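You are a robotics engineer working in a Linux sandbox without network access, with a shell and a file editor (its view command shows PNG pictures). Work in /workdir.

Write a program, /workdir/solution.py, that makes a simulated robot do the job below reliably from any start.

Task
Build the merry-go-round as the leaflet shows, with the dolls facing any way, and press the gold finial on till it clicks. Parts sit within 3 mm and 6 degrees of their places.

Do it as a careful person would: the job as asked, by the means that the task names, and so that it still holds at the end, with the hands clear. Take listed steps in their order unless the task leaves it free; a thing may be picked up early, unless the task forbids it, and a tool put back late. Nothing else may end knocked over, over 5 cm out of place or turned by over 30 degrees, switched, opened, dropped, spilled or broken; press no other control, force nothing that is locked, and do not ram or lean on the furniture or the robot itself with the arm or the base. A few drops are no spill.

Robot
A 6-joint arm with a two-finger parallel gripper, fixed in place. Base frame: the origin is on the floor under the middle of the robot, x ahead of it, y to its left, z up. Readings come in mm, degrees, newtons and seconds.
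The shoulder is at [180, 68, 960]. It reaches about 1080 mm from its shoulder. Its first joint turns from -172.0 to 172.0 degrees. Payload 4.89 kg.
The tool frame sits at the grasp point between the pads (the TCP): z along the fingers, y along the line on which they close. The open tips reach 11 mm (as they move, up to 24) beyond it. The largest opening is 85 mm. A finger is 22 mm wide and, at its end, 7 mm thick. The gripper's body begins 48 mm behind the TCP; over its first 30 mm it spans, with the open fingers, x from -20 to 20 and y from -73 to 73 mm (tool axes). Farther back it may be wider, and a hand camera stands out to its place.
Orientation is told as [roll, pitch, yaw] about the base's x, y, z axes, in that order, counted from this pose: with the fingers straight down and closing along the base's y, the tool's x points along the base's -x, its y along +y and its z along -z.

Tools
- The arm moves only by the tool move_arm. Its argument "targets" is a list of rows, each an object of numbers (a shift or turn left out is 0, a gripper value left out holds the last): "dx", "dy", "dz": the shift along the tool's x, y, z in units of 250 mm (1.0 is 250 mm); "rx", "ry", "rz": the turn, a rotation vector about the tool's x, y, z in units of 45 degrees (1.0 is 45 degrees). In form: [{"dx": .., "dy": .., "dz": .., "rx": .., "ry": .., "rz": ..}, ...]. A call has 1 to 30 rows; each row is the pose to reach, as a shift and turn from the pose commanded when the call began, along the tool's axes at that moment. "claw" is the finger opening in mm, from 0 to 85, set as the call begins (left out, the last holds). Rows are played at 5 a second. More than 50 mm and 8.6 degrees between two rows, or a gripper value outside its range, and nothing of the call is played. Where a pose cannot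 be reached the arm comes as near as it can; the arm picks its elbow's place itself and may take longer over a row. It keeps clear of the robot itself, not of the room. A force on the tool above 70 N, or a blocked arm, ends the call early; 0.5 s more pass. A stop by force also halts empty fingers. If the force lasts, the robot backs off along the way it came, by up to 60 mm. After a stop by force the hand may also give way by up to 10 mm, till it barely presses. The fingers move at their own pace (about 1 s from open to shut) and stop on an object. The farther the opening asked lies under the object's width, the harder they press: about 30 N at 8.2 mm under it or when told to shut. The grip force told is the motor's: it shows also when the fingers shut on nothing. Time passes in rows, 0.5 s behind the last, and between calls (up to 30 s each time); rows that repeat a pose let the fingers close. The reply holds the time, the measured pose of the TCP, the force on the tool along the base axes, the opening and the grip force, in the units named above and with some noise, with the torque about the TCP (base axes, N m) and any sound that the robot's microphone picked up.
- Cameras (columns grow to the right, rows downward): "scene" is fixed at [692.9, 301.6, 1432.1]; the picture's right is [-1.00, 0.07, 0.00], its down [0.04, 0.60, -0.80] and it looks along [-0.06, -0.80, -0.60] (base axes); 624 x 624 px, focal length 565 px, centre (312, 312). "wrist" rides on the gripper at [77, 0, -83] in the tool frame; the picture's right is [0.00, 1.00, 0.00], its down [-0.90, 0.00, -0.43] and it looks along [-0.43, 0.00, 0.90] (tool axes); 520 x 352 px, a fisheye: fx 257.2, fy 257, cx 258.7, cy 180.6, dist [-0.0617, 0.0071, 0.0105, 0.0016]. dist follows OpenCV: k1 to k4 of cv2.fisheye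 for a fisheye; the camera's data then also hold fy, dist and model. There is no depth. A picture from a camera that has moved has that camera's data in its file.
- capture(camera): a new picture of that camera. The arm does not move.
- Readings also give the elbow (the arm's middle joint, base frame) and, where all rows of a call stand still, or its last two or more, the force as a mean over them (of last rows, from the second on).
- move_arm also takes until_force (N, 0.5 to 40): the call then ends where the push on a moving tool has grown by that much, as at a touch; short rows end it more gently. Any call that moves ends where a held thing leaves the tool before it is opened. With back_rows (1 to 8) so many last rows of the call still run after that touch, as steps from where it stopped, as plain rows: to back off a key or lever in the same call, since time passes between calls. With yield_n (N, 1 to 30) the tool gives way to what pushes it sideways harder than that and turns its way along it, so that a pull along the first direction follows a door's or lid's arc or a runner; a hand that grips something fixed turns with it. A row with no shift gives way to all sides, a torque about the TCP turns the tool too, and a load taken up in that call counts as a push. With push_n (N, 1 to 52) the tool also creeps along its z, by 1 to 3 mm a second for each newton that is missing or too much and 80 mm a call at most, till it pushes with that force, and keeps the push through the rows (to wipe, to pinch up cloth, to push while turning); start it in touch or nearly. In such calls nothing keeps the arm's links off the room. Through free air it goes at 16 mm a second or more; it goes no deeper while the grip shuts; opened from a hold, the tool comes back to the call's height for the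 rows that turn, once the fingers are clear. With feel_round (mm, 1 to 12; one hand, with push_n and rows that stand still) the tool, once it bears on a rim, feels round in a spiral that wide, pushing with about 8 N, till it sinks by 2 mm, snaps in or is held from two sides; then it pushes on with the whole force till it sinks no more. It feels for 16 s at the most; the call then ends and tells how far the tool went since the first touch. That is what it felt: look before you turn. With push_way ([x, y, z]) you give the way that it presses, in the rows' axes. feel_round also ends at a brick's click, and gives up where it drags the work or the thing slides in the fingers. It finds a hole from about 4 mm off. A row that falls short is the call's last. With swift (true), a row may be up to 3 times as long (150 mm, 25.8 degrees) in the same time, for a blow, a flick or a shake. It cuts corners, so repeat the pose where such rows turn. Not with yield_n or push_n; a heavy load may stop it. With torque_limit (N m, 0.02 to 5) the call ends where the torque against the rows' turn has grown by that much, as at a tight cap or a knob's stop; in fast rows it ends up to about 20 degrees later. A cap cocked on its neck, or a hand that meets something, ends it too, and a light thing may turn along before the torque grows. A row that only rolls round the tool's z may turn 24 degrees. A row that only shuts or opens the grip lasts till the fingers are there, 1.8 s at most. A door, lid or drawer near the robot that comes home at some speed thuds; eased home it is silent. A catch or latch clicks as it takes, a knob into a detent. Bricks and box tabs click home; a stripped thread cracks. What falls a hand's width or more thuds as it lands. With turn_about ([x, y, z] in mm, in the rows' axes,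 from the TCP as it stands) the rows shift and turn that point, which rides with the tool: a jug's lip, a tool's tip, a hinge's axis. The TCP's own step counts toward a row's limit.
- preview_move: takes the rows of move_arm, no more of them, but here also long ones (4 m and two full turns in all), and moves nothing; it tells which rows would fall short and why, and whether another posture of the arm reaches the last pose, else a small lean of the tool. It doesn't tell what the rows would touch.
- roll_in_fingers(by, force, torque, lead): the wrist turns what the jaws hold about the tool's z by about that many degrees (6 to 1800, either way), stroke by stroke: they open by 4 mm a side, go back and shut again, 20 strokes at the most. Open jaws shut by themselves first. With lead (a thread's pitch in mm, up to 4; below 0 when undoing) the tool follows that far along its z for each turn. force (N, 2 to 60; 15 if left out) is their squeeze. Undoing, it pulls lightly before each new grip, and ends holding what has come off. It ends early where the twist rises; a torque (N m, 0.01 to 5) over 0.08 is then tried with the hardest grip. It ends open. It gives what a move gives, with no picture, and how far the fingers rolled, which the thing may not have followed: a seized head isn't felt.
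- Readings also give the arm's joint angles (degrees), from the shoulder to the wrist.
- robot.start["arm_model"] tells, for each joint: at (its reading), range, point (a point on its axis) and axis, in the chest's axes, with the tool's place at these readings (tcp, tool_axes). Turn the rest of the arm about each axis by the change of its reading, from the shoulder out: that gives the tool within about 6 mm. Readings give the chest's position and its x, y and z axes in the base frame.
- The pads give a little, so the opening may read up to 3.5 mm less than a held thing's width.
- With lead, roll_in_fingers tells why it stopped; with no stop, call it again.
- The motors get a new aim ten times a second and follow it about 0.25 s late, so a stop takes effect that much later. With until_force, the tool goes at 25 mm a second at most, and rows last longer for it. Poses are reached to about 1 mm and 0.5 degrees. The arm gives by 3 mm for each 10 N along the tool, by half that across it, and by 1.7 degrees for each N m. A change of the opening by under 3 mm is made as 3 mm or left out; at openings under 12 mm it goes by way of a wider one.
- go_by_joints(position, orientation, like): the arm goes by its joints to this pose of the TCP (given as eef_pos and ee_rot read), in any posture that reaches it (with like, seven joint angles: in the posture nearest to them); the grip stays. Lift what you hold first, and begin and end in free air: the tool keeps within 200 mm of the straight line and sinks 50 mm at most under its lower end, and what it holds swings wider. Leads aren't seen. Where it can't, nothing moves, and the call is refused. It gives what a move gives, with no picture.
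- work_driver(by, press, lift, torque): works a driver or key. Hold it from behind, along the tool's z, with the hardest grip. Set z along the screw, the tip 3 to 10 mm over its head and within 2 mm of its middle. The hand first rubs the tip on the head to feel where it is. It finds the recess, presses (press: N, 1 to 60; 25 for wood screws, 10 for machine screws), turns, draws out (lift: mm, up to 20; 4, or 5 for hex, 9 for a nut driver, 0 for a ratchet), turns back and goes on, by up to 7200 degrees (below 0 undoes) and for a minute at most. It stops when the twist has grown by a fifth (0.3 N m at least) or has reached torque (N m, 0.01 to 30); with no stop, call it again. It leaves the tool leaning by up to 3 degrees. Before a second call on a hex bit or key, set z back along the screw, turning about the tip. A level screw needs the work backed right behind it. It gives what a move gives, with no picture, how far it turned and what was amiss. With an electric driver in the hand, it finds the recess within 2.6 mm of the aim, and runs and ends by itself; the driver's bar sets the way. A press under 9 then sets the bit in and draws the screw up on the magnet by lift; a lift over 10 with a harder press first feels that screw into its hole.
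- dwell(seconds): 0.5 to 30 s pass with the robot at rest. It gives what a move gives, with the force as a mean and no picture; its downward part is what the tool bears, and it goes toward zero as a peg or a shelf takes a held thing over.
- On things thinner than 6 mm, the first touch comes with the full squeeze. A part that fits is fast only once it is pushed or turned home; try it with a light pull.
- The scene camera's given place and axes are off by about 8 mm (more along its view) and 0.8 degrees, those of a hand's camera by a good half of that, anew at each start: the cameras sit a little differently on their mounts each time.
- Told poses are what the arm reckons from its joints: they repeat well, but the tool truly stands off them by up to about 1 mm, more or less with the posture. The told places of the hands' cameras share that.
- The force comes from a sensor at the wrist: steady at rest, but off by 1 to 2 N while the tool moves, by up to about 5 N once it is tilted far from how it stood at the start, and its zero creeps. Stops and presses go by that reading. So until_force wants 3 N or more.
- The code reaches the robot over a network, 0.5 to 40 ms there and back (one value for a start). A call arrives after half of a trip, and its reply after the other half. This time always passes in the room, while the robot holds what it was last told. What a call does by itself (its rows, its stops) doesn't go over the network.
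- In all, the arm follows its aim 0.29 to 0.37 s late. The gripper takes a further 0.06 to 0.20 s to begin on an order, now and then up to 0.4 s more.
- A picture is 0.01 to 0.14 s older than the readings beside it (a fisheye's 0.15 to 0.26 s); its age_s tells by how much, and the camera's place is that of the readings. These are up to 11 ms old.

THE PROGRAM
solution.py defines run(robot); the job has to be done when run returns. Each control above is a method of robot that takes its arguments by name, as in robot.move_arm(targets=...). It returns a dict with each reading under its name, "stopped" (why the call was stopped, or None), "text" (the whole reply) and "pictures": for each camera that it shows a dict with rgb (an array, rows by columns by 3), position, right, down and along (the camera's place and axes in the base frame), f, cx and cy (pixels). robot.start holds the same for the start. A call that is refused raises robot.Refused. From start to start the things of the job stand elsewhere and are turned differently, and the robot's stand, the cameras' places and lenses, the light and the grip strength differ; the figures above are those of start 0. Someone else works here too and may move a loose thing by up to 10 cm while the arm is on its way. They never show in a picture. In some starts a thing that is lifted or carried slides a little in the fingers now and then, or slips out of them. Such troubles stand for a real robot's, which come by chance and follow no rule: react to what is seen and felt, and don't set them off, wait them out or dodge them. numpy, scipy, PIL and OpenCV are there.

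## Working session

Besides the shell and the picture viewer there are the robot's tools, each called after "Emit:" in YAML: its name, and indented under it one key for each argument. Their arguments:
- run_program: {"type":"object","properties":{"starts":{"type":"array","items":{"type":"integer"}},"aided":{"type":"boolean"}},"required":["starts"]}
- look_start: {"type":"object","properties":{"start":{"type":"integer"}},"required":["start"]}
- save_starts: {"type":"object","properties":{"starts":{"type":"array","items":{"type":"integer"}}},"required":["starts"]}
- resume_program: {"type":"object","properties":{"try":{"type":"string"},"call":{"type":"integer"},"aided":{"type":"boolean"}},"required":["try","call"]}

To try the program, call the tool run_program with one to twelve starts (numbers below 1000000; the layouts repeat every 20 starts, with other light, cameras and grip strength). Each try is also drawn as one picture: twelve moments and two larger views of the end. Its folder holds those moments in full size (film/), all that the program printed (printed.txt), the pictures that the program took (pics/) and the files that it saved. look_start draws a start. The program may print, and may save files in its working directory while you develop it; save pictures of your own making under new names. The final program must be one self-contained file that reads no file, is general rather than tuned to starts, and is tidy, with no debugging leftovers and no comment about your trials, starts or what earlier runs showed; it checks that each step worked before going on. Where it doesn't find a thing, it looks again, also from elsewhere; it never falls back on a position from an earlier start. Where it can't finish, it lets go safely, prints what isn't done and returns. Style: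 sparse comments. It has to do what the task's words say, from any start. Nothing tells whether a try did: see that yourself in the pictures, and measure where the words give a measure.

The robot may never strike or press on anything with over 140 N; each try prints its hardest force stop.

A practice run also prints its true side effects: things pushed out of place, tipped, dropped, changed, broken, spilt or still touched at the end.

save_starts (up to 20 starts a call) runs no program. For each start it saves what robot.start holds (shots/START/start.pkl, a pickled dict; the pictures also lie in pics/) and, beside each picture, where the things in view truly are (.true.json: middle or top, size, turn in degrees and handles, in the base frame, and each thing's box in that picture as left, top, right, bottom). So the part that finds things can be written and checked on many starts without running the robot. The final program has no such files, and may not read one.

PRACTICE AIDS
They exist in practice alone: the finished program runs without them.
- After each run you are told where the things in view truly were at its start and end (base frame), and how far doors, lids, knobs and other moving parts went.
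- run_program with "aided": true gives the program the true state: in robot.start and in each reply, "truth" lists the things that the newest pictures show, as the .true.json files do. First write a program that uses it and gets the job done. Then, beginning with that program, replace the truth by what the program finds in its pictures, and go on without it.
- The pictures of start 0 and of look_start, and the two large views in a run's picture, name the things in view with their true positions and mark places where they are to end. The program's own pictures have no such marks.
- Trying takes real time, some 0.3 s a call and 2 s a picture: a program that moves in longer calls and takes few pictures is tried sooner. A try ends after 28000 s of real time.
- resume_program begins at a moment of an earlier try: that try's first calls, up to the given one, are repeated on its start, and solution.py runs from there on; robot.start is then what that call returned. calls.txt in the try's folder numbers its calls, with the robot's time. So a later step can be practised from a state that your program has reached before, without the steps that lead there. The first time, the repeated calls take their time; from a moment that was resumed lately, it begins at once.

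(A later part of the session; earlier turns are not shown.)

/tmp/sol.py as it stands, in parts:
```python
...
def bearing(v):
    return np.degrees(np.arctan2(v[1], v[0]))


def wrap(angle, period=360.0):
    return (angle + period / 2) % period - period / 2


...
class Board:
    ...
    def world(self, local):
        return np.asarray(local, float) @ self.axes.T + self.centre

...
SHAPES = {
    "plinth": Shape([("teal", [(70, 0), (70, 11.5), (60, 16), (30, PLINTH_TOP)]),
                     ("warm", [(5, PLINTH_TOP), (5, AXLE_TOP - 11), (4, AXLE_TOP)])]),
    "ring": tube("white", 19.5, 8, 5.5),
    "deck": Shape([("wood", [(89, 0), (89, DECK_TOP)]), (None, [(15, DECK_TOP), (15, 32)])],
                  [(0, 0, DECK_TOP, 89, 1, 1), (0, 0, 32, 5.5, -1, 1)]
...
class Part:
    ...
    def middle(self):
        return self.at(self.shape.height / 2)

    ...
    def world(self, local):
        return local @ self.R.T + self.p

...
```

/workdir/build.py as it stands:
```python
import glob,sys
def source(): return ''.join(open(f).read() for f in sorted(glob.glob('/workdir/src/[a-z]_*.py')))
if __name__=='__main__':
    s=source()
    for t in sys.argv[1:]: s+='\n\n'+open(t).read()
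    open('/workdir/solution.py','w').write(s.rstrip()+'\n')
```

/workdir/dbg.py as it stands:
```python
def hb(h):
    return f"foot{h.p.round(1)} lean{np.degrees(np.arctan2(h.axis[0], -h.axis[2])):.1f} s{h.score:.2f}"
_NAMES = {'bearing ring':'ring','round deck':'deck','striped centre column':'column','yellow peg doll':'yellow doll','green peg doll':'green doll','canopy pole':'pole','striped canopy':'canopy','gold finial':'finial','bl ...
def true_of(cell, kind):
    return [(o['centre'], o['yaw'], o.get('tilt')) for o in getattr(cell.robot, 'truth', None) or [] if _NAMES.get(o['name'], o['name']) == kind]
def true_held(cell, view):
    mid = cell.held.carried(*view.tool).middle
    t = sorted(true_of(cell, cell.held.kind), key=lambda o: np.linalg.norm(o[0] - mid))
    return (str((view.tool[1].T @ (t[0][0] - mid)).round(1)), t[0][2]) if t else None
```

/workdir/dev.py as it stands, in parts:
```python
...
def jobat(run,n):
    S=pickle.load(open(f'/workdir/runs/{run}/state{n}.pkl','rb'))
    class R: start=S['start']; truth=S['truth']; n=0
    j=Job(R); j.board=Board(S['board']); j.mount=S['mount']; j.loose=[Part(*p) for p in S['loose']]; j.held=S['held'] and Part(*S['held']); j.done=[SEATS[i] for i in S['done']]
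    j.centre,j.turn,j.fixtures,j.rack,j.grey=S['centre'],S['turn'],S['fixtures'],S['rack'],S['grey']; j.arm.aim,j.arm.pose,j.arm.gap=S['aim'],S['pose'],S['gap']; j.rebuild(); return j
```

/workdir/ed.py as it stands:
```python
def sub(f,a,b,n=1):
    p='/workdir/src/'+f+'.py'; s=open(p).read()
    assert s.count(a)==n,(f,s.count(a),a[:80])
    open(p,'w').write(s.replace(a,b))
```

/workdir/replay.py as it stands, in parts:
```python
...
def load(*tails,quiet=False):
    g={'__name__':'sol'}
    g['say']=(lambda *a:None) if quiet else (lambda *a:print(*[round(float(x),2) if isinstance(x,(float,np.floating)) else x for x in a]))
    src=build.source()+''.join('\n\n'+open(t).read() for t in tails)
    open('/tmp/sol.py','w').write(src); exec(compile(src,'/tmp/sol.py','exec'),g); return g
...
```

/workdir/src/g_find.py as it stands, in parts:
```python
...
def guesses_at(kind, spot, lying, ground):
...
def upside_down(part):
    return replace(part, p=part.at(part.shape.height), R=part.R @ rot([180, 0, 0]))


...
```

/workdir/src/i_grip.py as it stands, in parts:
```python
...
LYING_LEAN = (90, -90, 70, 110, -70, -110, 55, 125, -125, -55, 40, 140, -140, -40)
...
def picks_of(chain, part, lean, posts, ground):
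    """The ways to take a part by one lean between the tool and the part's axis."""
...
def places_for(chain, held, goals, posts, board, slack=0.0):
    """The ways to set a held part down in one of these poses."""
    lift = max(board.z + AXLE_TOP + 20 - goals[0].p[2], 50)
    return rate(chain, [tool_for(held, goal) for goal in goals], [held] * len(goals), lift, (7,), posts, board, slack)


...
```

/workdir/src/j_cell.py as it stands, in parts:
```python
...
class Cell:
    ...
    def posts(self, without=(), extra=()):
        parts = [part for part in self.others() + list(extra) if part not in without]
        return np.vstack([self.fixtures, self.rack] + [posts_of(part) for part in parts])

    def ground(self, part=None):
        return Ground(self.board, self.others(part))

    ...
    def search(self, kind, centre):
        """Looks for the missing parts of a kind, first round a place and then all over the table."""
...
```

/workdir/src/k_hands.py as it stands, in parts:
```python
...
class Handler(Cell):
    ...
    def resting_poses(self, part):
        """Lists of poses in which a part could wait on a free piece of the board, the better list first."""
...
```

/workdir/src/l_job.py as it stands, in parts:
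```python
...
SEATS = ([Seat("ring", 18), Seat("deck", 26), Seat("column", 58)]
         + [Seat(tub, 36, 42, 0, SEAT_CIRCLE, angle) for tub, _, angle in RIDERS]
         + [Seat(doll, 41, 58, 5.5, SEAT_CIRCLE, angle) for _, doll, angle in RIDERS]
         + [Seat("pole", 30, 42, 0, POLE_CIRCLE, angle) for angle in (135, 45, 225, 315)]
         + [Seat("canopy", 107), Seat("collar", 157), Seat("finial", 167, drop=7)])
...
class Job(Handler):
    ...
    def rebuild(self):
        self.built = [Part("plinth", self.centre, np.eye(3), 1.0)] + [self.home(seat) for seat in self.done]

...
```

```bash
cd /workdir && cat > /tmp/e.py <<'E'
from ed import sub
sub('i_grip','''    allowed = ((corners @ -axis).max(0) <= middle - hold.lowest) & ((corners @ down).max(0) <= drop)
''','''    allowed = (((corners @ -axis).max(0) <= middle - hold.lowest) | (abs(lean) >= 90)) & ((corners @ down).max(0) <= drop)
''')
E
./py /tmp/e.py; cat > /tmp/a.py <<'E'
from dev import *
def case(run,n,kind,st,uv,d):
    j=jobat(run,n); seat=[s for s in SEATS if s.kind==kind][-1]; j.done=SEATS[:SEATS.index(seat)]; j.rebuild(); j.loose=[]; sh=SHAPES[kind]
    spot=j.board.world([*uv,0]); g=guesses_at(kind,spot,st=='lying',j.ground())
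    p=min(g,key=lambda q:abs(wrap(bearing(q.axis)-j.board.yaw-d))); p=replace(p,score=.8,sunk=0.)
    if st=='inv': p=upside_down(p)
    j.loose=[p]; print(kind,st,uv,'z',round(p.middle[2]-j.board.z,1),end=': ')
    for lean in LYING_LEAN:
        pk=picks_of(j.arm.chain,p,lean,j.posts([p]),j.ground(p))
        if pk:
            g=min(pk,key=lambda g:g.cost); print(lean,len(pk),g.held.p.round(),[len(places_for(j.arm.chain,g.held,goals,j.posts([p]),j.board)) for goals in j.resting_poses(p)],end=' | ')
    print()
A=('015_start30',492)
case(*A,'red tub','inv',(196,18),0); case(*A,'red tub','inv',(99,-156),0);case(*A,'red tub','inv',(-455,-177),0)
case(*A,'pole','lying',(-250,-60),0);case(*A,'pole','lying',(-250,-60),90)
E
./py /tmp/a.py
```

```text
red tub inv (196, 18) z 11.0: -125 14 [ 6. -0. 10.] [0, 7] | 140 21 [-2. -0.  6.] [0, 6] | -140 24 [2. 0. 6.] [0, 7] | 
red tub inv (99, -156) z 11.0: -110 4 [ 8.  0. 12.] [0, 11] | -125 28 [ 6. -0. 10.] [0, 7] | 140 28 [-2. -0.  6.] [0, 6] | -140 34 [2. 0. 6.] [0, 7] | 
red tub inv (-455, -177) z 3.0: -125 16 [ 6. -0. 10.] [0, 10] | 140 22 [-2. -0.  6.] [0, 8] | -140 22 [2. 0. 6.] [0, 8] | 
pole lying (-250, -60) z 5.0: 90 1 [-50.   0.  21.] [11, 0] | -90 1 [50. -0. 21.] [11, 0] | 
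pole lying (-250, -60) z 5.0: 90 2 [-50.  -0.  20.] [10, 0] | -90 2 [50.  0. 20.] [11, 0] | 
```

```bash
cd /workdir && cat audit.py; cat > t_moved.py <<'E'
import pickle,glob,sys,numpy as np
for run in sorted(sum([glob.glob(f'runs/{r}_start*') for r in sys.argv[1:]],[])):
    L=pickle.load(open(run+'/replies.pkl','rb')); prev=None; tcp=None; known={}
    for n,(nm,k,r) in enumerate(L):
        if isinstance(r,str): continue
        if 'eef_pos' in r: tcp=np.array(r['eef_pos'])
        for o in r.get('truth') or []:
            c=np.array(o['centre']); K=known.setdefault(o['name'],[])
            if not any(np.linalg.norm(c-q)<12 for q in K):
                if n>16 and c[2]<800 and np.linalg.norm(c-tcp)>90: print(run[5:],n,o['name'],c,o['tilt'],'nearest earlier',round(min([np.linalg.norm(c-q) for q in K]+[999])),'tcp',tcp)
                K.append(c)
E
./py t_moved.py 014 015
```

```text
"""audit.py NNN [starts..]: what truly happened in aided tries"""
import sys,pickle,glob,re,numpy as np
from scipy.spatial.transform import Rotation as Ro
np.set_printoptions(precision=1,suppress=True,linewidth=200)
def audit(run):
    L=pickle.load(open(run+'/replies.pkl','rb')); tr=open(run+'/trace.txt').read()
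    print('==',run[5:],'t',[r['time'] for _,_,r in L if isinstance(r,dict) and 'time' in r][-1],'calls',len(L),'pics',tr.count('capture'),'misses',[int(m) for m in re.findall(r'misses (\d+)\n(?!  #.*\n(?:  #.*\n)*  lined)',tr) if m!='0'],'SLID',tr.count('SLID'),open(run+'/printed.txt').read().strip()[-300:].replace('\n',' | '))
    objs=[]; tool=None; grip=0; gap=85; maxf=(0,0)
    for n,(nm,k,r) in enumerate(L):
        if not isinstance(r,dict): continue
        if 'eef_pos' in r:
            tool=(np.array(r['eef_pos']),Ro.from_euler('xyz',r['ee_rot'],degrees=True).as_matrix()@np.diag([-1.,1,-1])); grip=r['gripper_force']; gap=r['finger_gap']
            maxf=max(maxf,(round(np.linalg.norm(r['contact_force'])),n))
        T=r.get('truth') or []; used=set()
        pairs=sorted((min(np.linalg.norm(o['p']-t['centre']),np.linalg.norm(tool[1]@o['loc']+tool[0]-t['centre']) if o['held'] else 1e9),i,j) for i,o in enumerate(objs) for j,t in enumerate(T) if o['name']==t['name'])
        match={}
        for d,i,j in pairs:
            full=sum(o['name']==T[j]['name'] for o in objs)>={'canopy pole':4}.get(T[j]['name'],2 if 'tub' in T[j]['name'] or 'doll' in T[j]['name'] else 1)
            if i not in used and j not in match and (d<25 or full): match[j]=i; used.add(i)
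        for j,t in enumerate(T):
            p=np.array(t['centre'],float); loc=tool[1].T@(p-tool[0]); held=grip>8 and gap>4 and np.linalg.norm(loc)<48 and abs(loc[1])<4
            if j not in match: objs.append(dict(name=t['name'],p=p,loc=loc,held=held,n=n,tilt=t['tilt'],yaw=t['yaw'])); continue
            o=objs[match[j]]; d=np.linalg.norm(p-o['p'])
            if o['held'] and held:
                if np.linalg.norm(loc-o['loc'])>2.6: print(f'   #{o["n"]}-{n} slid',t['name'],o['loc'],'->',loc,'tilt',o['tilt'],t['tilt'],'down',-tool[1][2])
                else: loc=0.7*o['loc']+0.3*loc
            elif o['held']:
                e=np.linalg.norm(tool[1]@o['loc']+tool[0]-p)
                if e>8 and n-o['n']==1: print(f'   #{o["n"]}-{n} left hand',t['name'],o['p'],'->',p,'tilt',t['tilt'],'gap',gap)
            elif not held and (d>3 or abs(t['tilt']-o['tilt'])>5) and (n-o['n']==1 or d<150): print(f'   #{o["n"]}-{n} moved',t['name'],o['p'],'->',p,'tilt',o['tilt'],t['tilt'],'tcp dist',round(np.linalg.norm(loc)))
            o.update(p=p,loc=loc,held=held,n=n,tilt=t['tilt'],yaw=t['yaw'])
    Z={'bearing ring':(770,0),'round deck':(790,0),'striped centre column':(834,0),'red tub':(795,56),'blue tub':(795,56),'yellow peg doll':(817,56),'green peg doll':(817,56),'canopy pole':(820,76),'striped canopy':(880,0),'blue collar':(910,0),'gold finial':(933,0)}
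    c=[o for o in objs if o['name']=='round deck'][0]
    bad=[(o['name'],o['p'],o['tilt'],o['n']) for o in objs if o['name'] in Z and (abs(o['p'][2]-Z[o['name']][0])>1.5 or abs(np.linalg.norm((o['p']-c['p'])[:2])-Z[o['name']][1])>2.5 or 4<o['tilt']<176)]
    yw={o['name'][-6:]:round((o['yaw']+135+per/2)%per-per/2) for o in objs for nme,per in (('round deck',90),('striped canopy',60),('striped centre column',60)) if o['name']==nme}
    print('   end:',len([o for o in objs if o['name'] in Z]),'parts; off:',bad if len(bad)<4 else len(bad),yw,'maxF',maxf)
for run in sorted(glob.glob(f'runs/{sys.argv[1]}_start*'),key=lambda r:int(r.split('start')[1])):
    if len(sys.argv)<3 or run.split('start')[1] in sys.argv[2:]: audit(run)
014_start29 305 green peg doll [ 386. -524.  759.] 93 nearest earlier 118 tcp [ 464.1 -502.6  858.4]
014_start29 370 canopy pole [ 673. -311.  753.] 90 nearest earlier 150 tcp [ 687.6 -343.7  886.1]
014_start34 390 canopy pole [ 774. -371.  753.] 90 nearest earlier 80 tcp [ 716.7 -396.4  883.5]
014_start36 386 canopy pole [ 713. -221.  753.] 90 nearest earlier 108 tcp [ 667.9 -265.6  936.7]
014_start37 464 blue tub [ 685. -579.  797.] 1 nearest earlier 13 tcp [ 642.3 -538.6  922.7]
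014_start37 465 round deck [ 643. -543.  790.] 0 nearest earlier 12 tcp [ 642.4 -541.3  922. ]
014_start37 465 red tub [ 606. -586.  795.] 0 nearest earlier 13 tcp [ 642.4 -541.3  922. ]
015_start27 160 red tub [802. -87. 759.] 0 nearest earlier 48 tcp [ 776.4 -174.3  853.2]
```

```bash
cd /workdir && sed -i 's/if n>16 and c\[2\]<800/if 0<n<=22 and len(K)>={"canopy pole":4}.get(o["name"],2 if "tub" in o["name"] or "doll" in o["name"] else 1) and c[2]<800/' t_moved.py && ./py t_moved.py 012 014 015; python3 build.py dbg.py rec.py && cp solution.py snap/016.py && ./py -c "import solution" 2>&1 | tail -3
```

```text
(no output)
```

Emit:
run_program:
  starts: [45,47,49,50,53,55,58,59,60,61,64,68]
  aided: true

```text
start 45: the program ran to its end; ended at 916 s after 383 calls; force stops 0; side effects: merry tub0 on the floor; picture: runs/016_start45/film.png
truly, at the start (base frame, mm): bearing ring middle [378.0, -902.0, 752.0], turned -135.0 degrees; round deck middle [771.0, -424.0, 764.0], turned -135.0 degrees; striped centre column middle [208.0, -684.0, 776.0], turned 54.0 degrees; red tub middle [615.0, -263.0, 759.0], turned -101.0 degrees; yellow peg doll middle [634.0, -687.0, 776.0], turned -1.0 degrees; canopy pole middle [831.0, -265.0, 790.0], turned -135.0 degrees; blue tub middle [720.0, -239.0, 759.0], turned 125.0 degrees; green peg doll middle [535.0, -687.0, 776.0], turned 6.0 degrees; canopy pole middle [863.0, -297.0, 790.0], turned -135.0 degrees; red tub middle [662.0, -335.0, 759.0], turned 106.0 degrees; yellow peg doll middle [361.0, -669.0, 776.0], turned -81.0 degrees; canopy pole middle [894.0, -329.0, 790.0], turned -135.0 degrees; blue tub middle [549.0, -415.0, 759.0], turned 28.0 degrees; green peg doll middle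 [282.0, -712.0, 776.0], turned -11.0 degrees; canopy pole middle [926.0, -361.0, 790.0], turned -135.0 degrees; striped canopy middle [440.0, -772.0, 773.0], turned 133.0 degrees
truly, at the end (base frame, mm): round deck middle [601.0, -580.0, 790.0], turned -135.0 degrees; striped centre column middle [601.0, -580.0, 834.0], turned 104.0 degrees; red tub middle [512.0, -226.0, 11.0], turned -172.0 degrees; yellow peg doll middle [634.0, -687.0, 776.0], turned -1.0 degrees; canopy pole middle [831.0, -265.0, 790.0], turned -135.0 degrees; blue tub middle [720.0, -239.0, 759.0], turned 125.0 degrees; green peg doll middle [535.0, -687.0, 776.0], turned 6.0 degrees; canopy pole middle [863.0, -297.0, 790.0], turned -135.0 degrees; red tub middle [562.0, -620.0, 795.0], turned 111.0 degrees; yellow peg doll middle [361.0, -669.0, 776.0], turned -81.0 degrees; canopy pole middle [894.0, -329.0, 790.0], turned -135.0 degrees; blue tub middle [549.0, -415.0, 759.0], turned 28.0 degrees; green peg doll middle [282.0, -712.0, 776.0], turned -11.0 degrees; canopy pole middle [926.0, -361.0, 790.0], turned -135.0 degrees; striped canopy middle [440.0, -772.0, 773.0], turned 133.0 degrees; blue collar middle [247.0, -807.0, 753.0], turned -168.0 degrees
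deck: a move was stopped in row 4: the held thing left the tool; the commanded pose is now the measured one
red tub: a move was stopped in row 8: the held thing left the tool; the commanded pose is now the measured one
red tub: it is not to be found
red tub: it is not to be found
red tub: it is not to be found
Stopped: the red tub could not be fitted.
Not done: red tub, blue tub, blue tub, yellow doll, yellow doll, green doll, green doll, pole, pole, pole, pole, canopy, collar, finial.

start 47: the program ran to its end; ended at 1069 s after 677 calls; force stops 0; side effects: none; picture: runs/016_start47/film.png
truly, at the start (base frame, mm): bearing ring middle [254.0, -555.0, 752.0], turned 41.0 degrees; round deck middle [822.0, -325.0, 764.0], turned -41.0 degrees; striped centre column middle [343.0, -691.0, 776.0], turned 57.0 degrees; red tub middle [813.0, -40.0, 759.0], turned -56.0 degrees; yellow peg doll middle [571.0, -352.0, 776.0], turned -148.0 degrees; canopy pole middle [902.0, -124.0, 790.0], turned -135.0 degrees; blue tub middle [755.0, -142.0, 759.0], turned 2.0 degrees; green peg doll middle [505.0, -442.0, 776.0], turned 162.0 degrees; canopy pole middle [933.0, -156.0, 790.0], turned -135.0 degrees; red tub middle [735.0, -213.0, 759.0], turned 134.0 degrees; yellow peg doll middle [365.0, -543.0, 776.0], turned 44.0 degrees; canopy pole middle [965.0, -188.0, 790.0], turned -135.0 degrees; blue tub middle [668.0, -250.0, 759.0], turned -179.0 degrees; green peg doll middle [321.0, -563.0, 776.0], turned -135.0 degrees; canopy pole middle [997.0, -219.0, 790.0], turned -135.0 degrees; striped canopy middle [532.0, -632.0, 773.0], turned -50.0 degrees
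truly, at the end (base frame, mm): round deck middle [671.0, -438.0, 790.0], turned -44.0 degrees; red tub middle [710.0, -398.0, 795.0], turned -79.0 degrees; canopy pole middle [747.0, -438.0, 820.0], turned 100.0 degrees; blue tub middle [631.0, -399.0, 795.0], turned -11.0 degrees; green peg doll middle [630.0, -399.0, 817.0], turned 179.0 degrees; yellow peg doll middle [710.0, -398.0, 817.0], turned -151.0 degrees; canopy pole middle [670.0, -362.0, 820.0], turned 171.0 degrees; canopy pole middle [595.0, -439.0, 820.0], turned -88.0 degrees; striped canopy middle [671.0, -438.0, 880.0], turned -75.0 degrees; blue collar middle [671.0, -438.0, 910.0], turned -30.0 degrees; gold finial middle [671.0, -438.0, 933.0], turned -131.0 degrees; grey project board middle [640.0, -407.0, 752.0], turned -135.0 degrees; merry-go-round plinth middle [671.0, -438.0, 837.0], turned -135.0 degrees
finial: it does not go home
The merry-go-round is built.

start 49: the program ran to its end; ended at 1410 s after 908 calls; force stops 0; side effects: none; picture: runs/016_start49/film.png
truly, at the start (base frame, mm): bearing ring middle [172.0, -773.0, 749.0], turned 51.0 degrees; round deck middle [710.0, -366.0, 764.0], turned -42.0 degrees; striped centre column middle [218.0, -675.0, 776.0], turned -147.0 degrees; red tub middle [726.0, -135.0, 759.0], turned -72.0 degrees; yellow peg doll middle [327.0, -559.0, 776.0], turned -133.0 degrees; canopy pole middle [760.0, -195.0, 790.0], turned -135.0 degrees; blue tub middle [665.0, -210.0, 759.0], turned -141.0 degrees; green peg doll middle [281.0, -576.0, 776.0], turned 55.0 degrees; canopy pole middle [792.0, -226.0, 790.0], turned -135.0 degrees; red tub middle [580.0, -241.0, 759.0], turned -135.0 degrees; yellow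 peg doll middle [443.0, -420.0, 776.0], turned -146.0 degrees; canopy pole middle [824.0, -258.0, 790.0], turned -135.0 degrees; blue tub middle [508.0, -347.0, 759.0], turned 178.0 degrees; green peg doll middle [266.0, -742.0, 776.0], turned 171.0 degrees; canopy pole middle [856.0, -290.0, 790.0], turned -135.0 degrees; striped canopy middle [401.0, -663.0, 773.0], turned 140.0 degrees
truly, at the end (base frame, mm): round deck middle [531.0, -509.0, 790.0], turned -45.0 degrees; blue tub middle [491.0, -470.0, 795.0], turned -138.0 degrees; canopy pole middle [531.0, -586.0, 820.0], turned 10.0 degrees; red tub middle [492.0, -549.0, 795.0], turned -159.0 degrees; yellow peg doll middle [492.0, -549.0, 817.0], turned -99.0 degrees; canopy pole middle [531.0, -433.0, 820.0], turned 170.0 degrees; blue tub middle [571.0, -549.0, 795.0], turned 93.0 degrees; green peg doll middle [491.0, -470.0, 817.0], turned -166.0 degrees; canopy pole middle [455.0, -509.0, 820.0], turned -59.0 degrees; striped canopy middle [530.0, -510.0, 880.0], turned 105.0 degrees; blue collar middle [530.0, -510.0, 910.0], turned 170.0 degrees; gold finial middle [530.0, -509.0, 933.0], turned 169.0 degrees; grey project board middle [498.0, -477.0, 752.0], turned -135.0 degrees; merry-go-round plinth middle [530.0, -509.0, 837.0], turned -135.0 degrees
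ring: it has slid in the fingers
red tub: the fingers did not close on it
finial: it does not go home
The merry-go-round is built.

start 50: the program ran to its end; ended at 1104 s after 715 calls; force stops 0; side effects: none; picture: runs/016_start50/film.png
truly, at the start (base frame, mm): bearing ring middle [487.0, -851.0, 752.0], turned 108.0 degrees; round deck middle [841.0, -354.0, 764.0], turned -135.0 degrees; striped centre column middle [309.0, -687.0, 776.0], turned -46.0 degrees; red tub middle [653.0, -205.0, 756.0], turned 173.0 degrees; yellow peg doll middle [547.0, -429.0, 776.0], turned -63.0 degrees; canopy pole middle [902.0, -194.0, 790.0], turned -135.0 degrees; blue tub middle [803.0, -209.0, 759.0], turned -63.0 degrees; green peg doll middle [499.0, -513.0, 776.0], turned -129.0 degrees; canopy pole middle [933.0, -226.0, 790.0], turned -135.0 degrees; red tub middle [721.0, -240.0, 759.0], turned -135.0 degrees; yellow peg doll middle [365.0, -590.0, 776.0], turned -135.0 degrees; canopy pole middle [965.0, -258.0, 790.0], turned -135.0 degrees; blue tub middle [614.0, -385.0, 759.0], turned 25.0 degrees; green peg doll middle [360.0, -655.0, 776.0], turned 15.0 degrees; canopy pole middle [997.0, -290.0, 790.0], turned -135.0 degrees; striped canopy middle [513.0, -682.0, 773.0], turned -135.0 degrees
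truly, at the end (base frame, mm): round deck middle [672.0, -509.0, 790.0], turned -135.0 degrees; canopy pole middle [748.0, -509.0, 820.0], turned -159.0 degrees; blue tub middle [632.0, -470.0, 795.0], turned -78.0 degrees; red tub middle [711.0, -470.0, 795.0], turned -10.0 degrees; yellow peg doll middle [711.0, -470.0, 817.0], turned -116.0 degrees; canopy pole middle [671.0, -433.0, 820.0], turned 165.0 degrees; green peg doll middle [632.0, -469.0, 817.0], turned 14.0 degrees; striped canopy middle [672.0, -510.0, 880.0], turned -134.0 degrees; blue collar middle [672.0, -510.0, 910.0], turned -94.0 degrees; gold finial middle [672.0, -509.0, 933.0], turned 71.0 degrees; grey project board middle [640.0, -477.0, 752.0], turned -135.0 degrees; merry-go-round plinth middle [672.0, -509.0, 837.0], turned -135.0 degrees
finial: it does not go home
The merry-go-round is built.

start 53: the program ran to its end; ended at 857 s after 509 calls; force stops 0; side effects: none; picture: runs/016_start53/film.png
truly, at the start (base frame, mm): bearing ring middle [344.0, -870.0, 752.0], turned 136.0 degrees; round deck middle [687.0, -375.0, 764.0], turned 48.0 degrees; striped centre column middle [220.0, -794.0, 776.0], turned -16.0 degrees; red tub middle [746.0, -105.0, 757.0], turned 154.0 degrees; yellow peg doll middle [380.0, -449.0, 776.0], turned 19.0 degrees; canopy pole middle [760.0, -194.0, 790.0], turned -135.0 degrees; blue tub middle [655.0, -202.0, 759.0], turned 20.0 degrees; green peg doll middle [596.0, -593.0, 776.0], turned 17.0 degrees; canopy pole middle [792.0, -226.0, 790.0], turned -135.0 degrees; red tub middle [613.0, -255.0, 759.0], turned -112.0 degrees; yellow peg doll middle [310.0, -552.0, 776.0], turned 87.0 degrees; canopy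 pole middle [824.0, -258.0, 790.0], turned -135.0 degrees; blue tub middle [525.0, -344.0, 759.0], turned -13.0 degrees; green peg doll middle [141.0, -720.0, 776.0], turned 141.0 degrees; canopy pole middle [856.0, -290.0, 790.0], turned -135.0 degrees; striped canopy middle [371.0, -682.0, 773.0], turned -135.0 degrees
truly, at the end (base frame, mm): round deck middle [530.0, -509.0, 790.0], turned 45.0 degrees; red tub middle [571.0, -469.0, 795.0], turned 119.0 degrees; canopy pole middle [606.0, -509.0, 820.0], turned 119.0 degrees; blue tub middle [492.0, -469.0, 795.0], turned 21.0 degrees; green peg doll middle [491.0, -469.0, 817.0], turned -110.0 degrees; yellow peg doll middle [571.0, -469.0, 817.0], turned 97.0 degrees; canopy pole middle [531.0, -433.0, 820.0], turned 169.0 degrees; blue tub middle [570.0, -548.0, 795.0], turned 30.0 degrees; striped canopy middle [530.0, -509.0, 880.0], turned -135.0 degrees; blue collar middle [530.0, -509.0, 910.0], turned -90.0 degrees; gold finial middle [530.0, -509.0, 933.0], turned -101.0 degrees; grey project board middle [498.0, -477.0, 752.0], turned -135.0 degrees; merry-go-round plinth middle [530.0, -509.0, 837.0], turned -135.0 degrees
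The merry-go-round is built.

start 55: the program ran to its end; ended at 963 s after 589 calls; force stops 0; side effects: none; picture: runs/016_start55/film.png
truly, at the start (base frame, mm): bearing ring middle [115.0, -569.0, 752.0], turned 63.0 degrees; round deck middle [677.0, -312.0, 764.0], turned 49.0 degrees; striped centre column middle [342.0, -773.0, 776.0], turned -143.0 degrees; red tub middle [699.0, -18.0, 759.0], turned -46.0 degrees; yellow peg doll middle [325.0, -456.0, 776.0], turned 41.0 degrees; canopy pole middle [760.0, -124.0, 790.0], turned -135.0 degrees; blue tub middle [660.0, -137.0, 759.0], turned -115.0 degrees; green peg doll middle [514.0, -575.0, 776.0], turned -26.0 degrees; canopy pole middle [792.0, -156.0, 790.0], turned -135.0 degrees; red tub middle [580.0, -170.0, 759.0], turned -135.0 degrees; yellow peg doll middle [279.0, -473.0, 776.0], turned -72.0 degrees; canopy pole middle [824.0, -187.0, 790.0], turned -135.0 degrees; blue tub middle [506.0, -268.0, 759.0], turned 170.0 degrees; green peg doll middle [224.0, -723.0, 776.0], turned 132.0 degrees; canopy pole middle [856.0, -219.0, 790.0], turned -135.0 degrees; striped canopy middle [371.0, -612.0, 773.0], turned -135.0 degrees
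truly, at the end (base frame, mm): round deck middle [531.0, -440.0, 790.0], turned 46.0 degrees; blue tub middle [491.0, -400.0, 795.0], turned 71.0 degrees; red tub middle [492.0, -480.0, 795.0], turned 141.0 degrees; canopy pole middle [454.0, -440.0, 820.0], turned -58.0 degrees; striped canopy middle [531.0, -440.0, 880.0], turned -135.0 degrees; blue collar middle [531.0, -439.0, 910.0], turned 175.0 degrees; gold finial middle [530.0, -440.0, 933.0], turned 150.0 degrees; grey project board middle [499.0, -407.0, 752.0], turned -135.0 degrees
finial: it has slid in the fingers
The merry-go-round is built.

start 58: the program ran to its end; ended at 896 s after 549 calls; force stops 0; side effects: none; picture: runs/016_start58/film.png
truly, at the start (base frame, mm): bearing ring middle [272.0, -866.0, 752.0], turned -135.0 degrees; round deck middle [665.0, -389.0, 764.0], turned -135.0 degrees; striped centre column middle [117.0, -634.0, 776.0], turned -74.0 degrees; red tub middle [828.0, -262.0, 758.0], turned 91.0 degrees; yellow peg doll middle [315.0, -547.0, 776.0], turned -100.0 degrees; canopy pole middle [725.0, -230.0, 790.0], turned -135.0 degrees; blue tub middle [620.0, -216.0, 759.0], turned 54.0 degrees; green peg doll middle [428.0, -418.0, 776.0], turned -95.0 degrees; canopy pole middle [757.0, -262.0, 790.0], turned -135.0 degrees; red tub middle [573.0, -287.0, 759.0], turned -163.0 degrees; yellow peg doll middle [337.0, -504.0, 776.0], turned -152.0 degrees; canopy pole middle [788.0, -293.0, 790.0], turned -135.0 degrees; blue tub middle [470.0, -352.0, 759.0], turned 30.0 degrees; green peg doll middle [208.0, -840.0, 776.0], turned 141.0 degrees; canopy pole middle [820.0, -325.0, 790.0], turned -135.0 degrees; striped canopy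 middle [336.0, -718.0, 773.0], turned -135.0 degrees
truly, at the end (base frame, mm): round deck middle [496.0, -545.0, 790.0], turned -135.0 degrees; red tub middle [536.0, -505.0, 795.0], turned 45.0 degrees; blue tub middle [455.0, -505.0, 795.0], turned 30.0 degrees; canopy pole middle [495.0, -468.0, 820.0], turned 170.0 degrees; green peg doll middle [455.0, -505.0, 817.0], turned 145.0 degrees; striped canopy middle [495.0, -545.0, 880.0], turned -135.0 degrees; blue collar middle [495.0, -545.0, 910.0], turned -120.0 degrees; gold finial middle [495.0, -545.0, 933.0], turned -142.0 degrees; grey project board middle [463.0, -513.0, 752.0], turned -135.0 degrees
finial: it has slid in the fingers
The merry-go-round is built.

start 59: the program ran to its end; ended at 851 s after 498 calls; force stops 0; side effects: none; picture: runs/016_start59/film.png
truly, at the start (base frame, mm): bearing ring middle [339.0, -774.0, 752.0], turned 3.0 degrees; round deck middle [700.0, -283.0, 764.0], turned -135.0 degrees; striped centre column middle [194.0, -561.0, 776.0], turned 79.0 degrees; red tub middle [675.0, -25.0, 759.0], turned -162.0 degrees; yellow peg doll middle [368.0, -368.0, 776.0], turned -52.0 degrees; canopy pole middle [760.0, -124.0, 790.0], turned -135.0 degrees; blue tub middle [633.0, -117.0, 759.0], turned -135.0 degrees; green peg doll middle [362.0, -420.0, 776.0], turned 10.0 degrees; canopy pole middle [792.0, -156.0, 790.0], turned -135.0 degrees; red tub middle [566.0, -199.0, 759.0], turned -105.0 degrees; yellow peg doll middle [310.0, -471.0, 776.0], turned -160.0 degrees; canopy pole middle [824.0, -187.0, 790.0], turned -135.0 degrees; blue tub middle [422.0, -344.0, 759.0], turned -1.0 degrees; green peg doll middle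 [103.0, -572.0, 776.0], turned -162.0 degrees; canopy pole middle [856.0, -219.0, 790.0], turned -135.0 degrees; striped canopy middle [371.0, -612.0, 773.0], turned -135.0 degrees
truly, at the end (base frame, mm): round deck middle [530.0, -438.0, 790.0], turned -135.0 degrees; yellow peg doll middle [490.0, -478.0, 817.0], turned -60.0 degrees; blue tub middle [490.0, -399.0, 795.0], turned -60.0 degrees; canopy pole middle [530.0, -514.0, 820.0], turned -179.0 degrees; red tub middle [490.0, -478.0, 795.0], turned -130.0 degrees; canopy pole middle [454.0, -438.0, 820.0], turned -58.0 degrees; striped canopy middle [530.0, -438.0, 880.0], turned -135.0 degrees; blue collar middle [530.0, -438.0, 910.0], turned 29.0 degrees; gold finial middle [530.0, -438.0, 933.0], turned -12.0 degrees; grey project board middle [498.0, -407.0, 752.0], turned -135.0 degrees; merry-go-round plinth middle [530.0, -438.0, 837.0], turned -135.0 degrees
The merry-go-round is built.

start 60: the program ran to its end; ended at 1388 s after 897 calls; force stops 0; side effects: none; picture: runs/016_start60/film.png
truly, at the start (base frame, mm): bearing ring middle [490.0, -858.0, 752.0], turned 162.0 degrees; round deck middle [841.0, -354.0, 764.0], turned -135.0 degrees; striped centre column middle [274.0, -746.0, 768.0], turned -176.0 degrees; red tub middle [691.0, -210.0, 759.0], turned 145.0 degrees; yellow peg doll middle [389.0, -621.0, 776.0], turned -158.0 degrees; canopy pole middle [902.0, -194.0, 790.0], turned -135.0 degrees; blue tub middle [774.0, -187.0, 759.0], turned -135.0 degrees; green peg doll middle [471.0, -495.0, 776.0], turned -152.0 degrees; canopy pole middle [933.0, -226.0, 790.0], turned -135.0 degrees; red tub middle [742.0, -267.0, 759.0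], turned 126.0 degrees; yellow peg doll middle [458.0, -567.0, 776.0], turned -150.0 degrees; canopy pole middle [965.0, -258.0, 790.0], turned -135.0 degrees; blue tub middle [528.0, -433.0, 759.0], turned -92.0 degrees; green peg doll middle [417.0, -771.0, 776.0], turned -27.0 degrees; canopy pole middle [997.0, -290.0, 790.0], turned -135.0 degrees; striped canopy middle [513.0, -682.0, 773.0], turned -135.0 degrees
truly, at the end (base frame, mm): round deck middle [671.0, -509.0, 790.0], turned -135.0 degrees; yellow peg doll middle [711.0, -470.0, 817.0], turned -137.0 degrees; canopy pole middle [747.0, -510.0, 820.0], turned -149.0 degrees; blue tub middle [632.0, -469.0, 795.0], turned -151.0 degrees; canopy pole middle [672.0, -433.0, 820.0], turned 167.0 degrees; red tub middle [711.0, -470.0, 795.0], turned 111.0 degrees; green peg doll middle [632.0, -469.0, 817.0], turned -6.0 degrees; canopy pole middle [595.0, -509.0, 820.0], turned -102.0 degrees; striped canopy middle [672.0, -509.0, 880.0], turned -136.0 degrees; blue collar middle [671.0, -509.0, 910.0], turned 129.0 degrees; gold finial middle [671.0, -509.0, 933.0], turned -109.0 degrees; grey project board middle [640.0, -477.0, 752.0], turned -135.0 degrees; merry-go-round plinth middle [671.0, -509.0, 837.0], turned -135.0 degrees
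finial: it does not go home
The merry-go-round is built.

start 61: the program ran to its end; ended at 823 s after 498 calls; force stops 0; side effects: none; picture: runs/016_start61/film.png
truly, at the start (base frame, mm): bearing ring middle [239.0, -789.0, 752.0], turned -121.0 degrees; round deck middle [692.0, -328.0, 764.0], turned -59.0 degrees; striped centre column middle [153.0, -598.0, 776.0], turned -14.0 degrees; red tub middle [598.0, -120.0, 756.0], turned -47.0 degrees; yellow peg doll middle [369.0, -475.0, 776.0], turned 74.0 degrees; canopy pole middle [760.0, -194.0, 790.0], turned -135.0 degrees; blue tub middle [633.0, -187.0, 759.0], turned -135.0 degrees; green peg doll middle [391.0, -426.0, 776.0], turned 0.0 degrees; canopy pole middle [792.0, -226.0, 790.0], turned -135.0 degrees; red tub middle [580.0, -240.0, 759.0], turned -135.0 degrees; yellow peg doll middle [246.0, -595.0, 776.0], turned -115.0 degrees; canopy pole middle [824.0, -258.0, 790.0], turned -135.0 degrees; blue tub middle [462.0, -385.0, 759.0], turned -27.0 degrees; green peg doll middle [142.0, -696.0, 776.0], turned 45.0 degrees; canopy pole middle [856.0, -290.0, 790.0], turned -135.0 degrees; striped canopy middle [371.0, -682.0, 773.0], turned -135.0 degrees
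truly, at the end (base frame, mm): round deck middle [531.0, -509.0, 790.0], turned -136.0 degrees; red tub middle [490.0, -547.0, 795.0], turned -105.0 degrees; yellow peg doll middle [491.0, -548.0, 817.0], turned 78.0 degrees; blue tub middle [491.0, -469.0, 795.0], turned -150.0 degrees; canopy pole middle [530.0, -585.0, 820.0], turned 10.0 degrees; canopy pole middle [532.0, -433.0, 820.0], turned 170.0 degrees; canopy pole middle [454.0, -508.0, 820.0], turned -60.0 degrees; striped canopy middle [531.0, -509.0, 880.0], turned -136.0 degrees; blue collar middle [530.0, -509.0, 910.0], turned -21.0 degrees; gold finial middle [530.0, -509.0, 933.0], turned -102.0 degrees; grey project board middle [499.0, -477.0, 752.0], turned -135.0 degrees; merry-go-round plinth middle [530.0, -509.0, 837.0], turned -135.0 degrees
The merry-go-round is built.

start 64: the program ran to its end; ended at 921 s after 536 calls; force stops 0; side effects: none; picture: runs/016_start64/film.png
truly, at the start (base frame, mm): bearing ring middle [343.0, -866.0, 752.0], turned -135.0 degrees; round deck middle [718.0, -365.0, 764.0], turned 47.0 degrees; striped centre column middle [213.0, -850.0, 754.0], turned -39.0 degrees; red tub middle [574.0, -222.0, 757.0], turned -133.0 degrees; yellow peg doll middle [662.0, -591.0, 776.0], turned 88.0 degrees; canopy pole middle [795.0, -230.0, 790.0], turned -135.0 degrees; blue tub middle [668.0, -223.0, 759.0], turned -135.0 degrees; green peg doll middle [444.0, -496.0, 776.0], turned -179.0 degrees; canopy pole middle [827.0, -262.0, 790.0], turned -135.0 degrees; red tub middle [615.0, -276.0, 759.0], turned -135.0 degrees; yellow peg doll middle [296.0, -644.0, 776.0], turned -16.0 degrees; canopy pole middle [859.0,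 -294.0, 790.0], turned -135.0 degrees; blue tub middle [539.0, -410.0, 759.0], turned -33.0 degrees; green peg doll middle [154.0, -687.0, 776.0], turned -6.0 degrees; canopy pole middle [891.0, -325.0, 790.0], turned -135.0 degrees; striped canopy middle [406.0, -718.0, 773.0], turned -135.0 degrees
truly, at the end (base frame, mm): round deck middle [566.0, -544.0, 790.0], turned 46.0 degrees; yellow peg doll middle [604.0, -504.0, 817.0], turned 107.0 degrees; canopy pole middle [642.0, -543.0, 820.0], turned -103.0 degrees; blue tub middle [525.0, -505.0, 795.0], turned -149.0 degrees; red tub middle [604.0, -504.0, 795.0], turned -129.0 degrees; canopy pole middle [564.0, -468.0, 820.0], turned 170.0 degrees; green peg doll middle [524.0, -505.0, 817.0], turned 61.0 degrees; canopy pole middle [490.0, -546.0, 820.0], turned -58.0 degrees; striped canopy middle [566.0, -544.0, 880.0], turned -134.0 degrees; blue collar middle [565.0, -544.0, 910.0], turned -14.0 degrees; gold finial middle [566.0, -544.0, 933.0], turned 150.0 degrees; grey project board middle [534.0, -513.0, 752.0], turned -135.0 degrees; merry-go-round plinth middle [566.0, -544.0, 837.0], turned -135.0 degrees
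pole: it has slid in the fingers
The merry-go-round is built.

start 68: the program ran to its end; ended at 921 s after 525 calls; force stops 0; side effects: none; picture: runs/016_start68/film.png
truly, at the start (base frame, mm): bearing ring middle [424.0, -813.0, 752.0], turned 74.0 degrees; round deck middle [860.0, -390.0, 764.0], turned 46.0 degrees; striped centre column middle [274.0, -655.0, 776.0], turned -142.0 degrees; red tub middle [585.0, -212.0, 757.0], turned -89.0 degrees; yellow peg doll middle [472.0, -427.0, 776.0], turned -2.0 degrees; canopy pole middle [831.0, -194.0, 790.0], turned -135.0 degrees; blue tub middle [742.0, -204.0, 759.0], turned 131.0 degrees; green peg doll middle [330.0, -585.0, 776.0], turned 7.0 degrees; canopy pole middle [863.0, -226.0, 790.0], turned -135.0 degrees; red tub middle [687.0, -252.0, 759.0], turned 111.0 degrees; yellow peg doll middle [431.0, -508.0, 776.0], turned 9.0 degrees; canopy pole middle [894.0, -258.0, 790.0], turned -135.0 degrees; blue tub middle [533.0, -380.0, 759.0], turned 129.0 degrees; green peg doll middle [160.0, -669.0, 776.0], turned 43.0 degrees; canopy pole middle [926.0, -290.0, 790.0], turned -135.0 degrees; striped canopy middle [479.0, -655.0, 773.0], turned 37.0 degrees
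truly, at the end (base frame, mm): round deck middle [601.0, -509.0, 790.0], turned 45.0 degrees; canopy pole middle [677.0, -510.0, 820.0], turned 89.0 degrees; blue tub middle [561.0, -470.0, 795.0], turned 116.0 degrees; red tub middle [641.0, -470.0, 795.0], turned -138.0 degrees; yellow peg doll middle [641.0, -470.0, 817.0], turned 31.0 degrees; canopy pole middle [602.0, -433.0, 820.0], turned 140.0 degrees; green peg doll middle [561.0, -469.0, 817.0], turned 60.0 degrees; striped canopy middle [601.0, -509.0, 880.0], turned 45.0 degrees; blue collar middle [601.0, -509.0, 910.0], turned -97.0 degrees; gold finial middle [601.0, -509.0, 933.0], turned -110.0 degrees; grey project board middle [569.0, -477.0, 752.0], turned -135.0 degrees; merry-go-round plinth middle [601.0, -509.0, 837.0], turned -135.0 degrees
red tub: a move was stopped in row 6: the held thing left the tool; the commanded pose is now the measured one
red tub: the hand met something on its way down
blue tub: a move was stopped in row 4: the held thing left the tool; the commanded pose is now the measured one
The merry-go-round is built.
```

```bash
cd /workdir; ./py audit.py 016 2>&1 | cut -c1-230
```

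```text
== 016_start45 t 915.8 calls 384 pics 132 misses [] SLID 0 pose is now the measured one | red tub: it is not to be found | red tub: it is not to be found | red tub: it is not to be found | Stopped: the red tub could not be fitted.
   #53-54 left hand round deck [ 770. -424.  836.] -> [ 771. -425.  764.] tilt 0 gap 21.2
   #117-118 left hand red tub [ 615. -262.  759.] -> [ 539. -189.  490.] tilt 34 gap 31.2
   #118-119 moved red tub [ 539. -189.  490.] -> [ 512. -226.   11.] tilt 34 0 tcp dist 908
   end: 16 parts; off: 12 {'d deck': 0, 'column': -1, 'canopy': 28} maxF (4, 105)
== 016_start47 t 1068.9 calls 678 pics 91 misses [1, 1, 1, 27, 1] SLID 0 finial: it does not go home | The merry-go-round is built.
   #91-92 slid striped centre column [-3.6 -0.1  5.5] -> [-6.2  0.3  4.4] tilt 0 1 down [-0.8 -0.   0.5]
   end: 16 parts; off: [] {'d deck': 1, 'column': 1, 'canopy': 0} maxF (13, 662)
== 016_start49 t 1410.1 calls 909 pics 101 misses [1, 2, 5, 12, 2, 27, 17] SLID 1 ring: it has slid in the fingers | red tub: the fingers did not close on it | finial: it does not go home | The merry-go-round is built.
   #164-165 moved red tub [ 726. -135.  759.] -> [ 662. -133.  759.] tilt 0 0 tcp dist 68
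   end: 16 parts; off: [] {'d deck': 0, 'column': 0, 'canopy': 0} maxF (13, 901)
== 016_start50 t 1103.9 calls 716 pics 88 misses [1, 6, 1, 27, 4] SLID 0 finial: it does not go home | The merry-go-round is built.
   #375-376 moved canopy pole [ 748. -511.  820.] -> [ 747. -511.  823.] tilt 0 2 tcp dist 159
   #376-377 moved canopy pole [ 747. -511.  823.] -> [ 748. -513.  820.] tilt 2 0 tcp dist 163
   #376-377 moved canopy pole [ 673. -433.  821.] -> [ 676. -433.  820.] tilt 2 0 tcp dist 119
   #399-400 moved canopy pole [ 748. -512.  820.] -> [ 747. -511.  823.] tilt 0 2 tcp dist 158
   #400-401 moved canopy pole [ 747. -511.  823.] -> [ 748. -513.  820.] tilt 2 0 tcp dist 164
   #405-406 moved canopy pole [ 748. -513.  820.] -> [ 747. -512.  823.] tilt 0 2 tcp dist 160
   #406-407 moved canopy pole [ 747. -512.  823.] -> [ 748. -513.  820.] tilt 2 0 tcp dist 161
   #411-412 moved canopy pole [ 748. -513.  820.] -> [ 747. -510.  822.] tilt 0 1 tcp dist 157
   #411-412 moved canopy pole [ 676. -433.  820.] -> [ 672. -433.  820.] tilt 0 1 tcp dist 111
   #411-412 moved green peg doll [ 635. -467.  817.] -> [ 632. -468.  816.] tilt 0 1 tcp dist 60
   end: 16 parts; off: [] {'d deck': 0, 'column': 0, 'canopy': 1} maxF (12, 708)
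== 016_start53 t 857.2 calls 510 pics 85 misses [2, 2, 4] SLID 0 The merry-go-round is built.
   #392-393 moved canopy pole [ 607. -509.  820.] -> [ 605. -509.  823.] tilt 0 2 tcp dist 154
   #393-394 moved canopy pole [ 605. -509.  823.] -> [ 607. -509.  820.] tilt 2 0 tcp dist 156
   end: 16 parts; off: [] {'d deck': 0, 'column': 1, 'canopy': 0} maxF (15, 502)
== 016_start55 t 962.9 calls 590 pics 84 misses [6, 1, 1, 5, 7, 1] SLID 1 finial: it has slid in the fingers | The merry-go-round is built.
   end: 16 parts; off: [] {'d deck': 1, 'column': 1, 'canopy': 0} maxF (15, 582)
== 016_start58 t 895.8 calls 550 pics 84 misses [1, 5, 1, 6] SLID 1 finial: it has slid in the fingers | The merry-go-round is built.
   end: 16 parts; off: [] {'d deck': 0, 'column': 0, 'canopy': 0} maxF (16, 542)
== 016_start59 t 851.3 calls 499 pics 82 misses [1, 4, 1] SLID 1 The merry-go-round is built.
   #19-20 moved striped canopy [ 371. -612.  773.] -> [ 419. -575.  773.] tilt 0 0 tcp dist 238
   #378-379 moved canopy pole [ 606. -439.  820.] -> [ 605. -438.  823.] tilt 0 2 tcp dist 153
   #379-380 moved canopy pole [ 605. -438.  823.] -> [ 606. -439.  820.] tilt 2 0 tcp dist 158
   #384-385 moved canopy pole [ 606. -439.  820.] -> [ 605. -438.  823.] tilt 0 2 tcp dist 153
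   #385-386 moved canopy pole [ 605. -438.  823.] -> [ 607. -438.  820.] tilt 2 0 tcp dist 158
   #390-391 moved canopy pole [ 607. -438.  820.] -> [ 605. -438.  823.] tilt 0 2 tcp dist 154
   #391-392 moved canopy pole [ 605. -438.  823.] -> [ 606. -439.  820.] tilt 2 0 tcp dist 157
   #396-397 moved canopy pole [ 606. -439.  820.] -> [ 605. -437.  823.] tilt 0 2 tcp dist 152
   #396-397 moved canopy pole [ 531. -362.  820.] -> [ 528. -362.  821.] tilt 0 2 tcp dist 109
   #397-398 moved canopy pole [ 605. -437.  823.] -> [ 607. -438.  820.] tilt 2 0 tcp dist 158
   end: 16 parts; off: [] {'d deck': 0, 'column': 0, 'canopy': 0} maxF (19, 491)
== 016_start60 t 1387.6 calls 898 pics 89 misses [2, 1, 1, 6, 5, 27, 25] SLID 0 finial: it does not go home | The merry-go-round is built.
   #271-272 left hand red tub [ 712. -471.  795.] -> [ 712. -471.  795.] tilt 0 gap 22.1
   #357-358 moved canopy pole [ 933. -227.  790.] -> [ 932. -230.  790.] tilt 1 6 tcp dist 45
   #400-401 moved canopy pole [ 670. -585.  820.] -> [ 670. -584.  823.] tilt 0 2 tcp dist 155
   #401-402 moved canopy pole [ 670. -584.  823.] -> [ 670. -585.  820.] tilt 2 0 tcp dist 160
   #406-407 moved canopy pole [ 670. -585.  820.] -> [ 671. -584.  823.] tilt 0 2 tcp dist 155
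   #407-408 moved canopy pole [ 671. -584.  823.] -> [ 671. -585.  820.] tilt 2 0 tcp dist 159
   #427-428 moved canopy pole [ 671. -584.  820.] -> [ 669. -584.  823.] tilt 0 2 tcp dist 152
   #428-429 moved canopy pole [ 669. -584.  823.] -> [ 672. -584.  822.] tilt 2 1 tcp dist 153
   end: 16 parts; off: [] {'d deck': 0, 'column': 0, 'canopy': -1} maxF (20, 889)
== 016_start61 t 823.0 calls 499 pics 82 misses [5, 1, 2] SLID 0 The merry-go-round is built.
   #375-376 moved canopy pole [ 530. -584.  820.] -> [ 529. -584.  823.] tilt 0 2 tcp dist 153
   #376-377 moved canopy pole [ 529. -584.  823.] -> [ 529. -585.  820.] tilt 2 0 tcp dist 154
   end: 16 parts; off: [] {'d deck': -1, 'column': -1, 'canopy': -1} maxF (11, 491)
== 016_start64 t 920.8 calls 537 pics 88 misses [5, 1] SLID 1 pole: it has slid in the fingers | The merry-go-round is built.
   #445-446 moved canopy pole [ 642. -543.  820.] -> [ 641. -543.  823.] tilt 0 2 tcp dist 153
   #446-447 moved canopy pole [ 641. -543.  823.] -> [ 642. -543.  820.] tilt 2 0 tcp dist 155
   end: 16 parts; off: [] {'d deck': 1, 'column': -29, 'canopy': 1} maxF (13, 528)
== 016_start68 t 921.0 calls 526 pics 94 misses [1, 4] SLID 0 red tub: a move was stopped in row 6: the held thing left the tool; the commanded pose is now the measured one | red tub: the hand met something on its way down | blue 
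   #110-111 left hand red tub [ 586. -212.  946.] -> [ 582. -345.  768.] tilt 90 gap 28.7
   #120-121 moved red tub [ 687. -252.  759.] -> [ 709. -298.  759.] tilt 0 0 tcp dist 57
   #180-181 left hand blue tub [ 534. -381.  832.] -> [ 534. -380.  759.] tilt 0 gap 31.6
   #385-386 moved canopy pole [ 601. -585.  820.] -> [ 601. -584.  823.] tilt 0 2 tcp dist 151
   #386-387 moved canopy pole [ 601. -584.  823.] -> [ 601. -586.  820.] tilt 2 0 tcp dist 153
   end: 16 parts; off: [] {'d deck': 0, 'column': 0, 'canopy': 0} maxF (18, 517)
```

```bash
cd /workdir && cat > t_peck.py <<'E'
import re,glob,sys,numpy as np
from scipy.spatial.transform import Rotation as Ro
np.set_printoptions(precision=1,suppress=True,linewidth=200)
want=sys.argv[1]
for f in sorted(sum([glob.glob(f'runs/{r}_start*/trace.txt') for r in sys.argv[2:]],[])):
    kind=None; rows=[]; out=[]
    def flush():
        global rows
        if rows and kind==want:
            a=np.array(rows); print(f[5:16],'n',len(a),'last',a[-1],'| held',held,'| toy',toy,'yaw',round(yaw),'| low', a[np.argsort(a[:,2])[:3]].ravel() if len(a)>12 else '')
        rows=[]
    for l in open(f):
        if l.startswith('====='): flush(); kind=re.search(r"kind='(.*?)'",l)[1]
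        if l.startswith('TROUBLE'): flush()
        if l.startswith('held') and not rows: held=re.sub(r'\s+',' ',re.search(r'held foot(.*?) s',l)[1]+' -> '+re.search(r'best foot(.*?) s',l)[1])
        if l.startswith('toy') and not rows: toy=re.search(r' s (\S+) moved',l)[1]
        m=re.match(r'  #\d+ t.*?\] \[(.*?)\] F',l)
        if m: R=Ro.from_euler('xyz',[float(x) for x in m[1].split(',')],degrees=True).as_matrix()@np.diag([-1.,1,-1])
        if l.startswith('  sunk'):
            p=np.array(re.search(r'\[(.*?)\]',l)[1].split(),float); y=R[:,1]; d=np.cross([0,0,1],y); yaw=np.degrees(np.arctan2(-R[0,1],R[1,1]))
            rows.append([p@d,p@y,p[2]])
    flush()
E
./py t_peck.py finial 014 015 016
```

```text
Traceback (most recent call last):
  File "/workdir/t_peck.py", line 15, in <module>
    if l.startswith('held') and not rows: held=re.sub(r'\s+',' ',re.search(r'held foot(.*?) s',l)[1]+' -> '+re.search(r'best foot(.*?) s',l)[1])
                                                                                                            ~~~~~~~~~~~~~~~~~~~~~~~~~~~~~~~~^^^
TypeError: 'NoneType' object is not subscriptable
```

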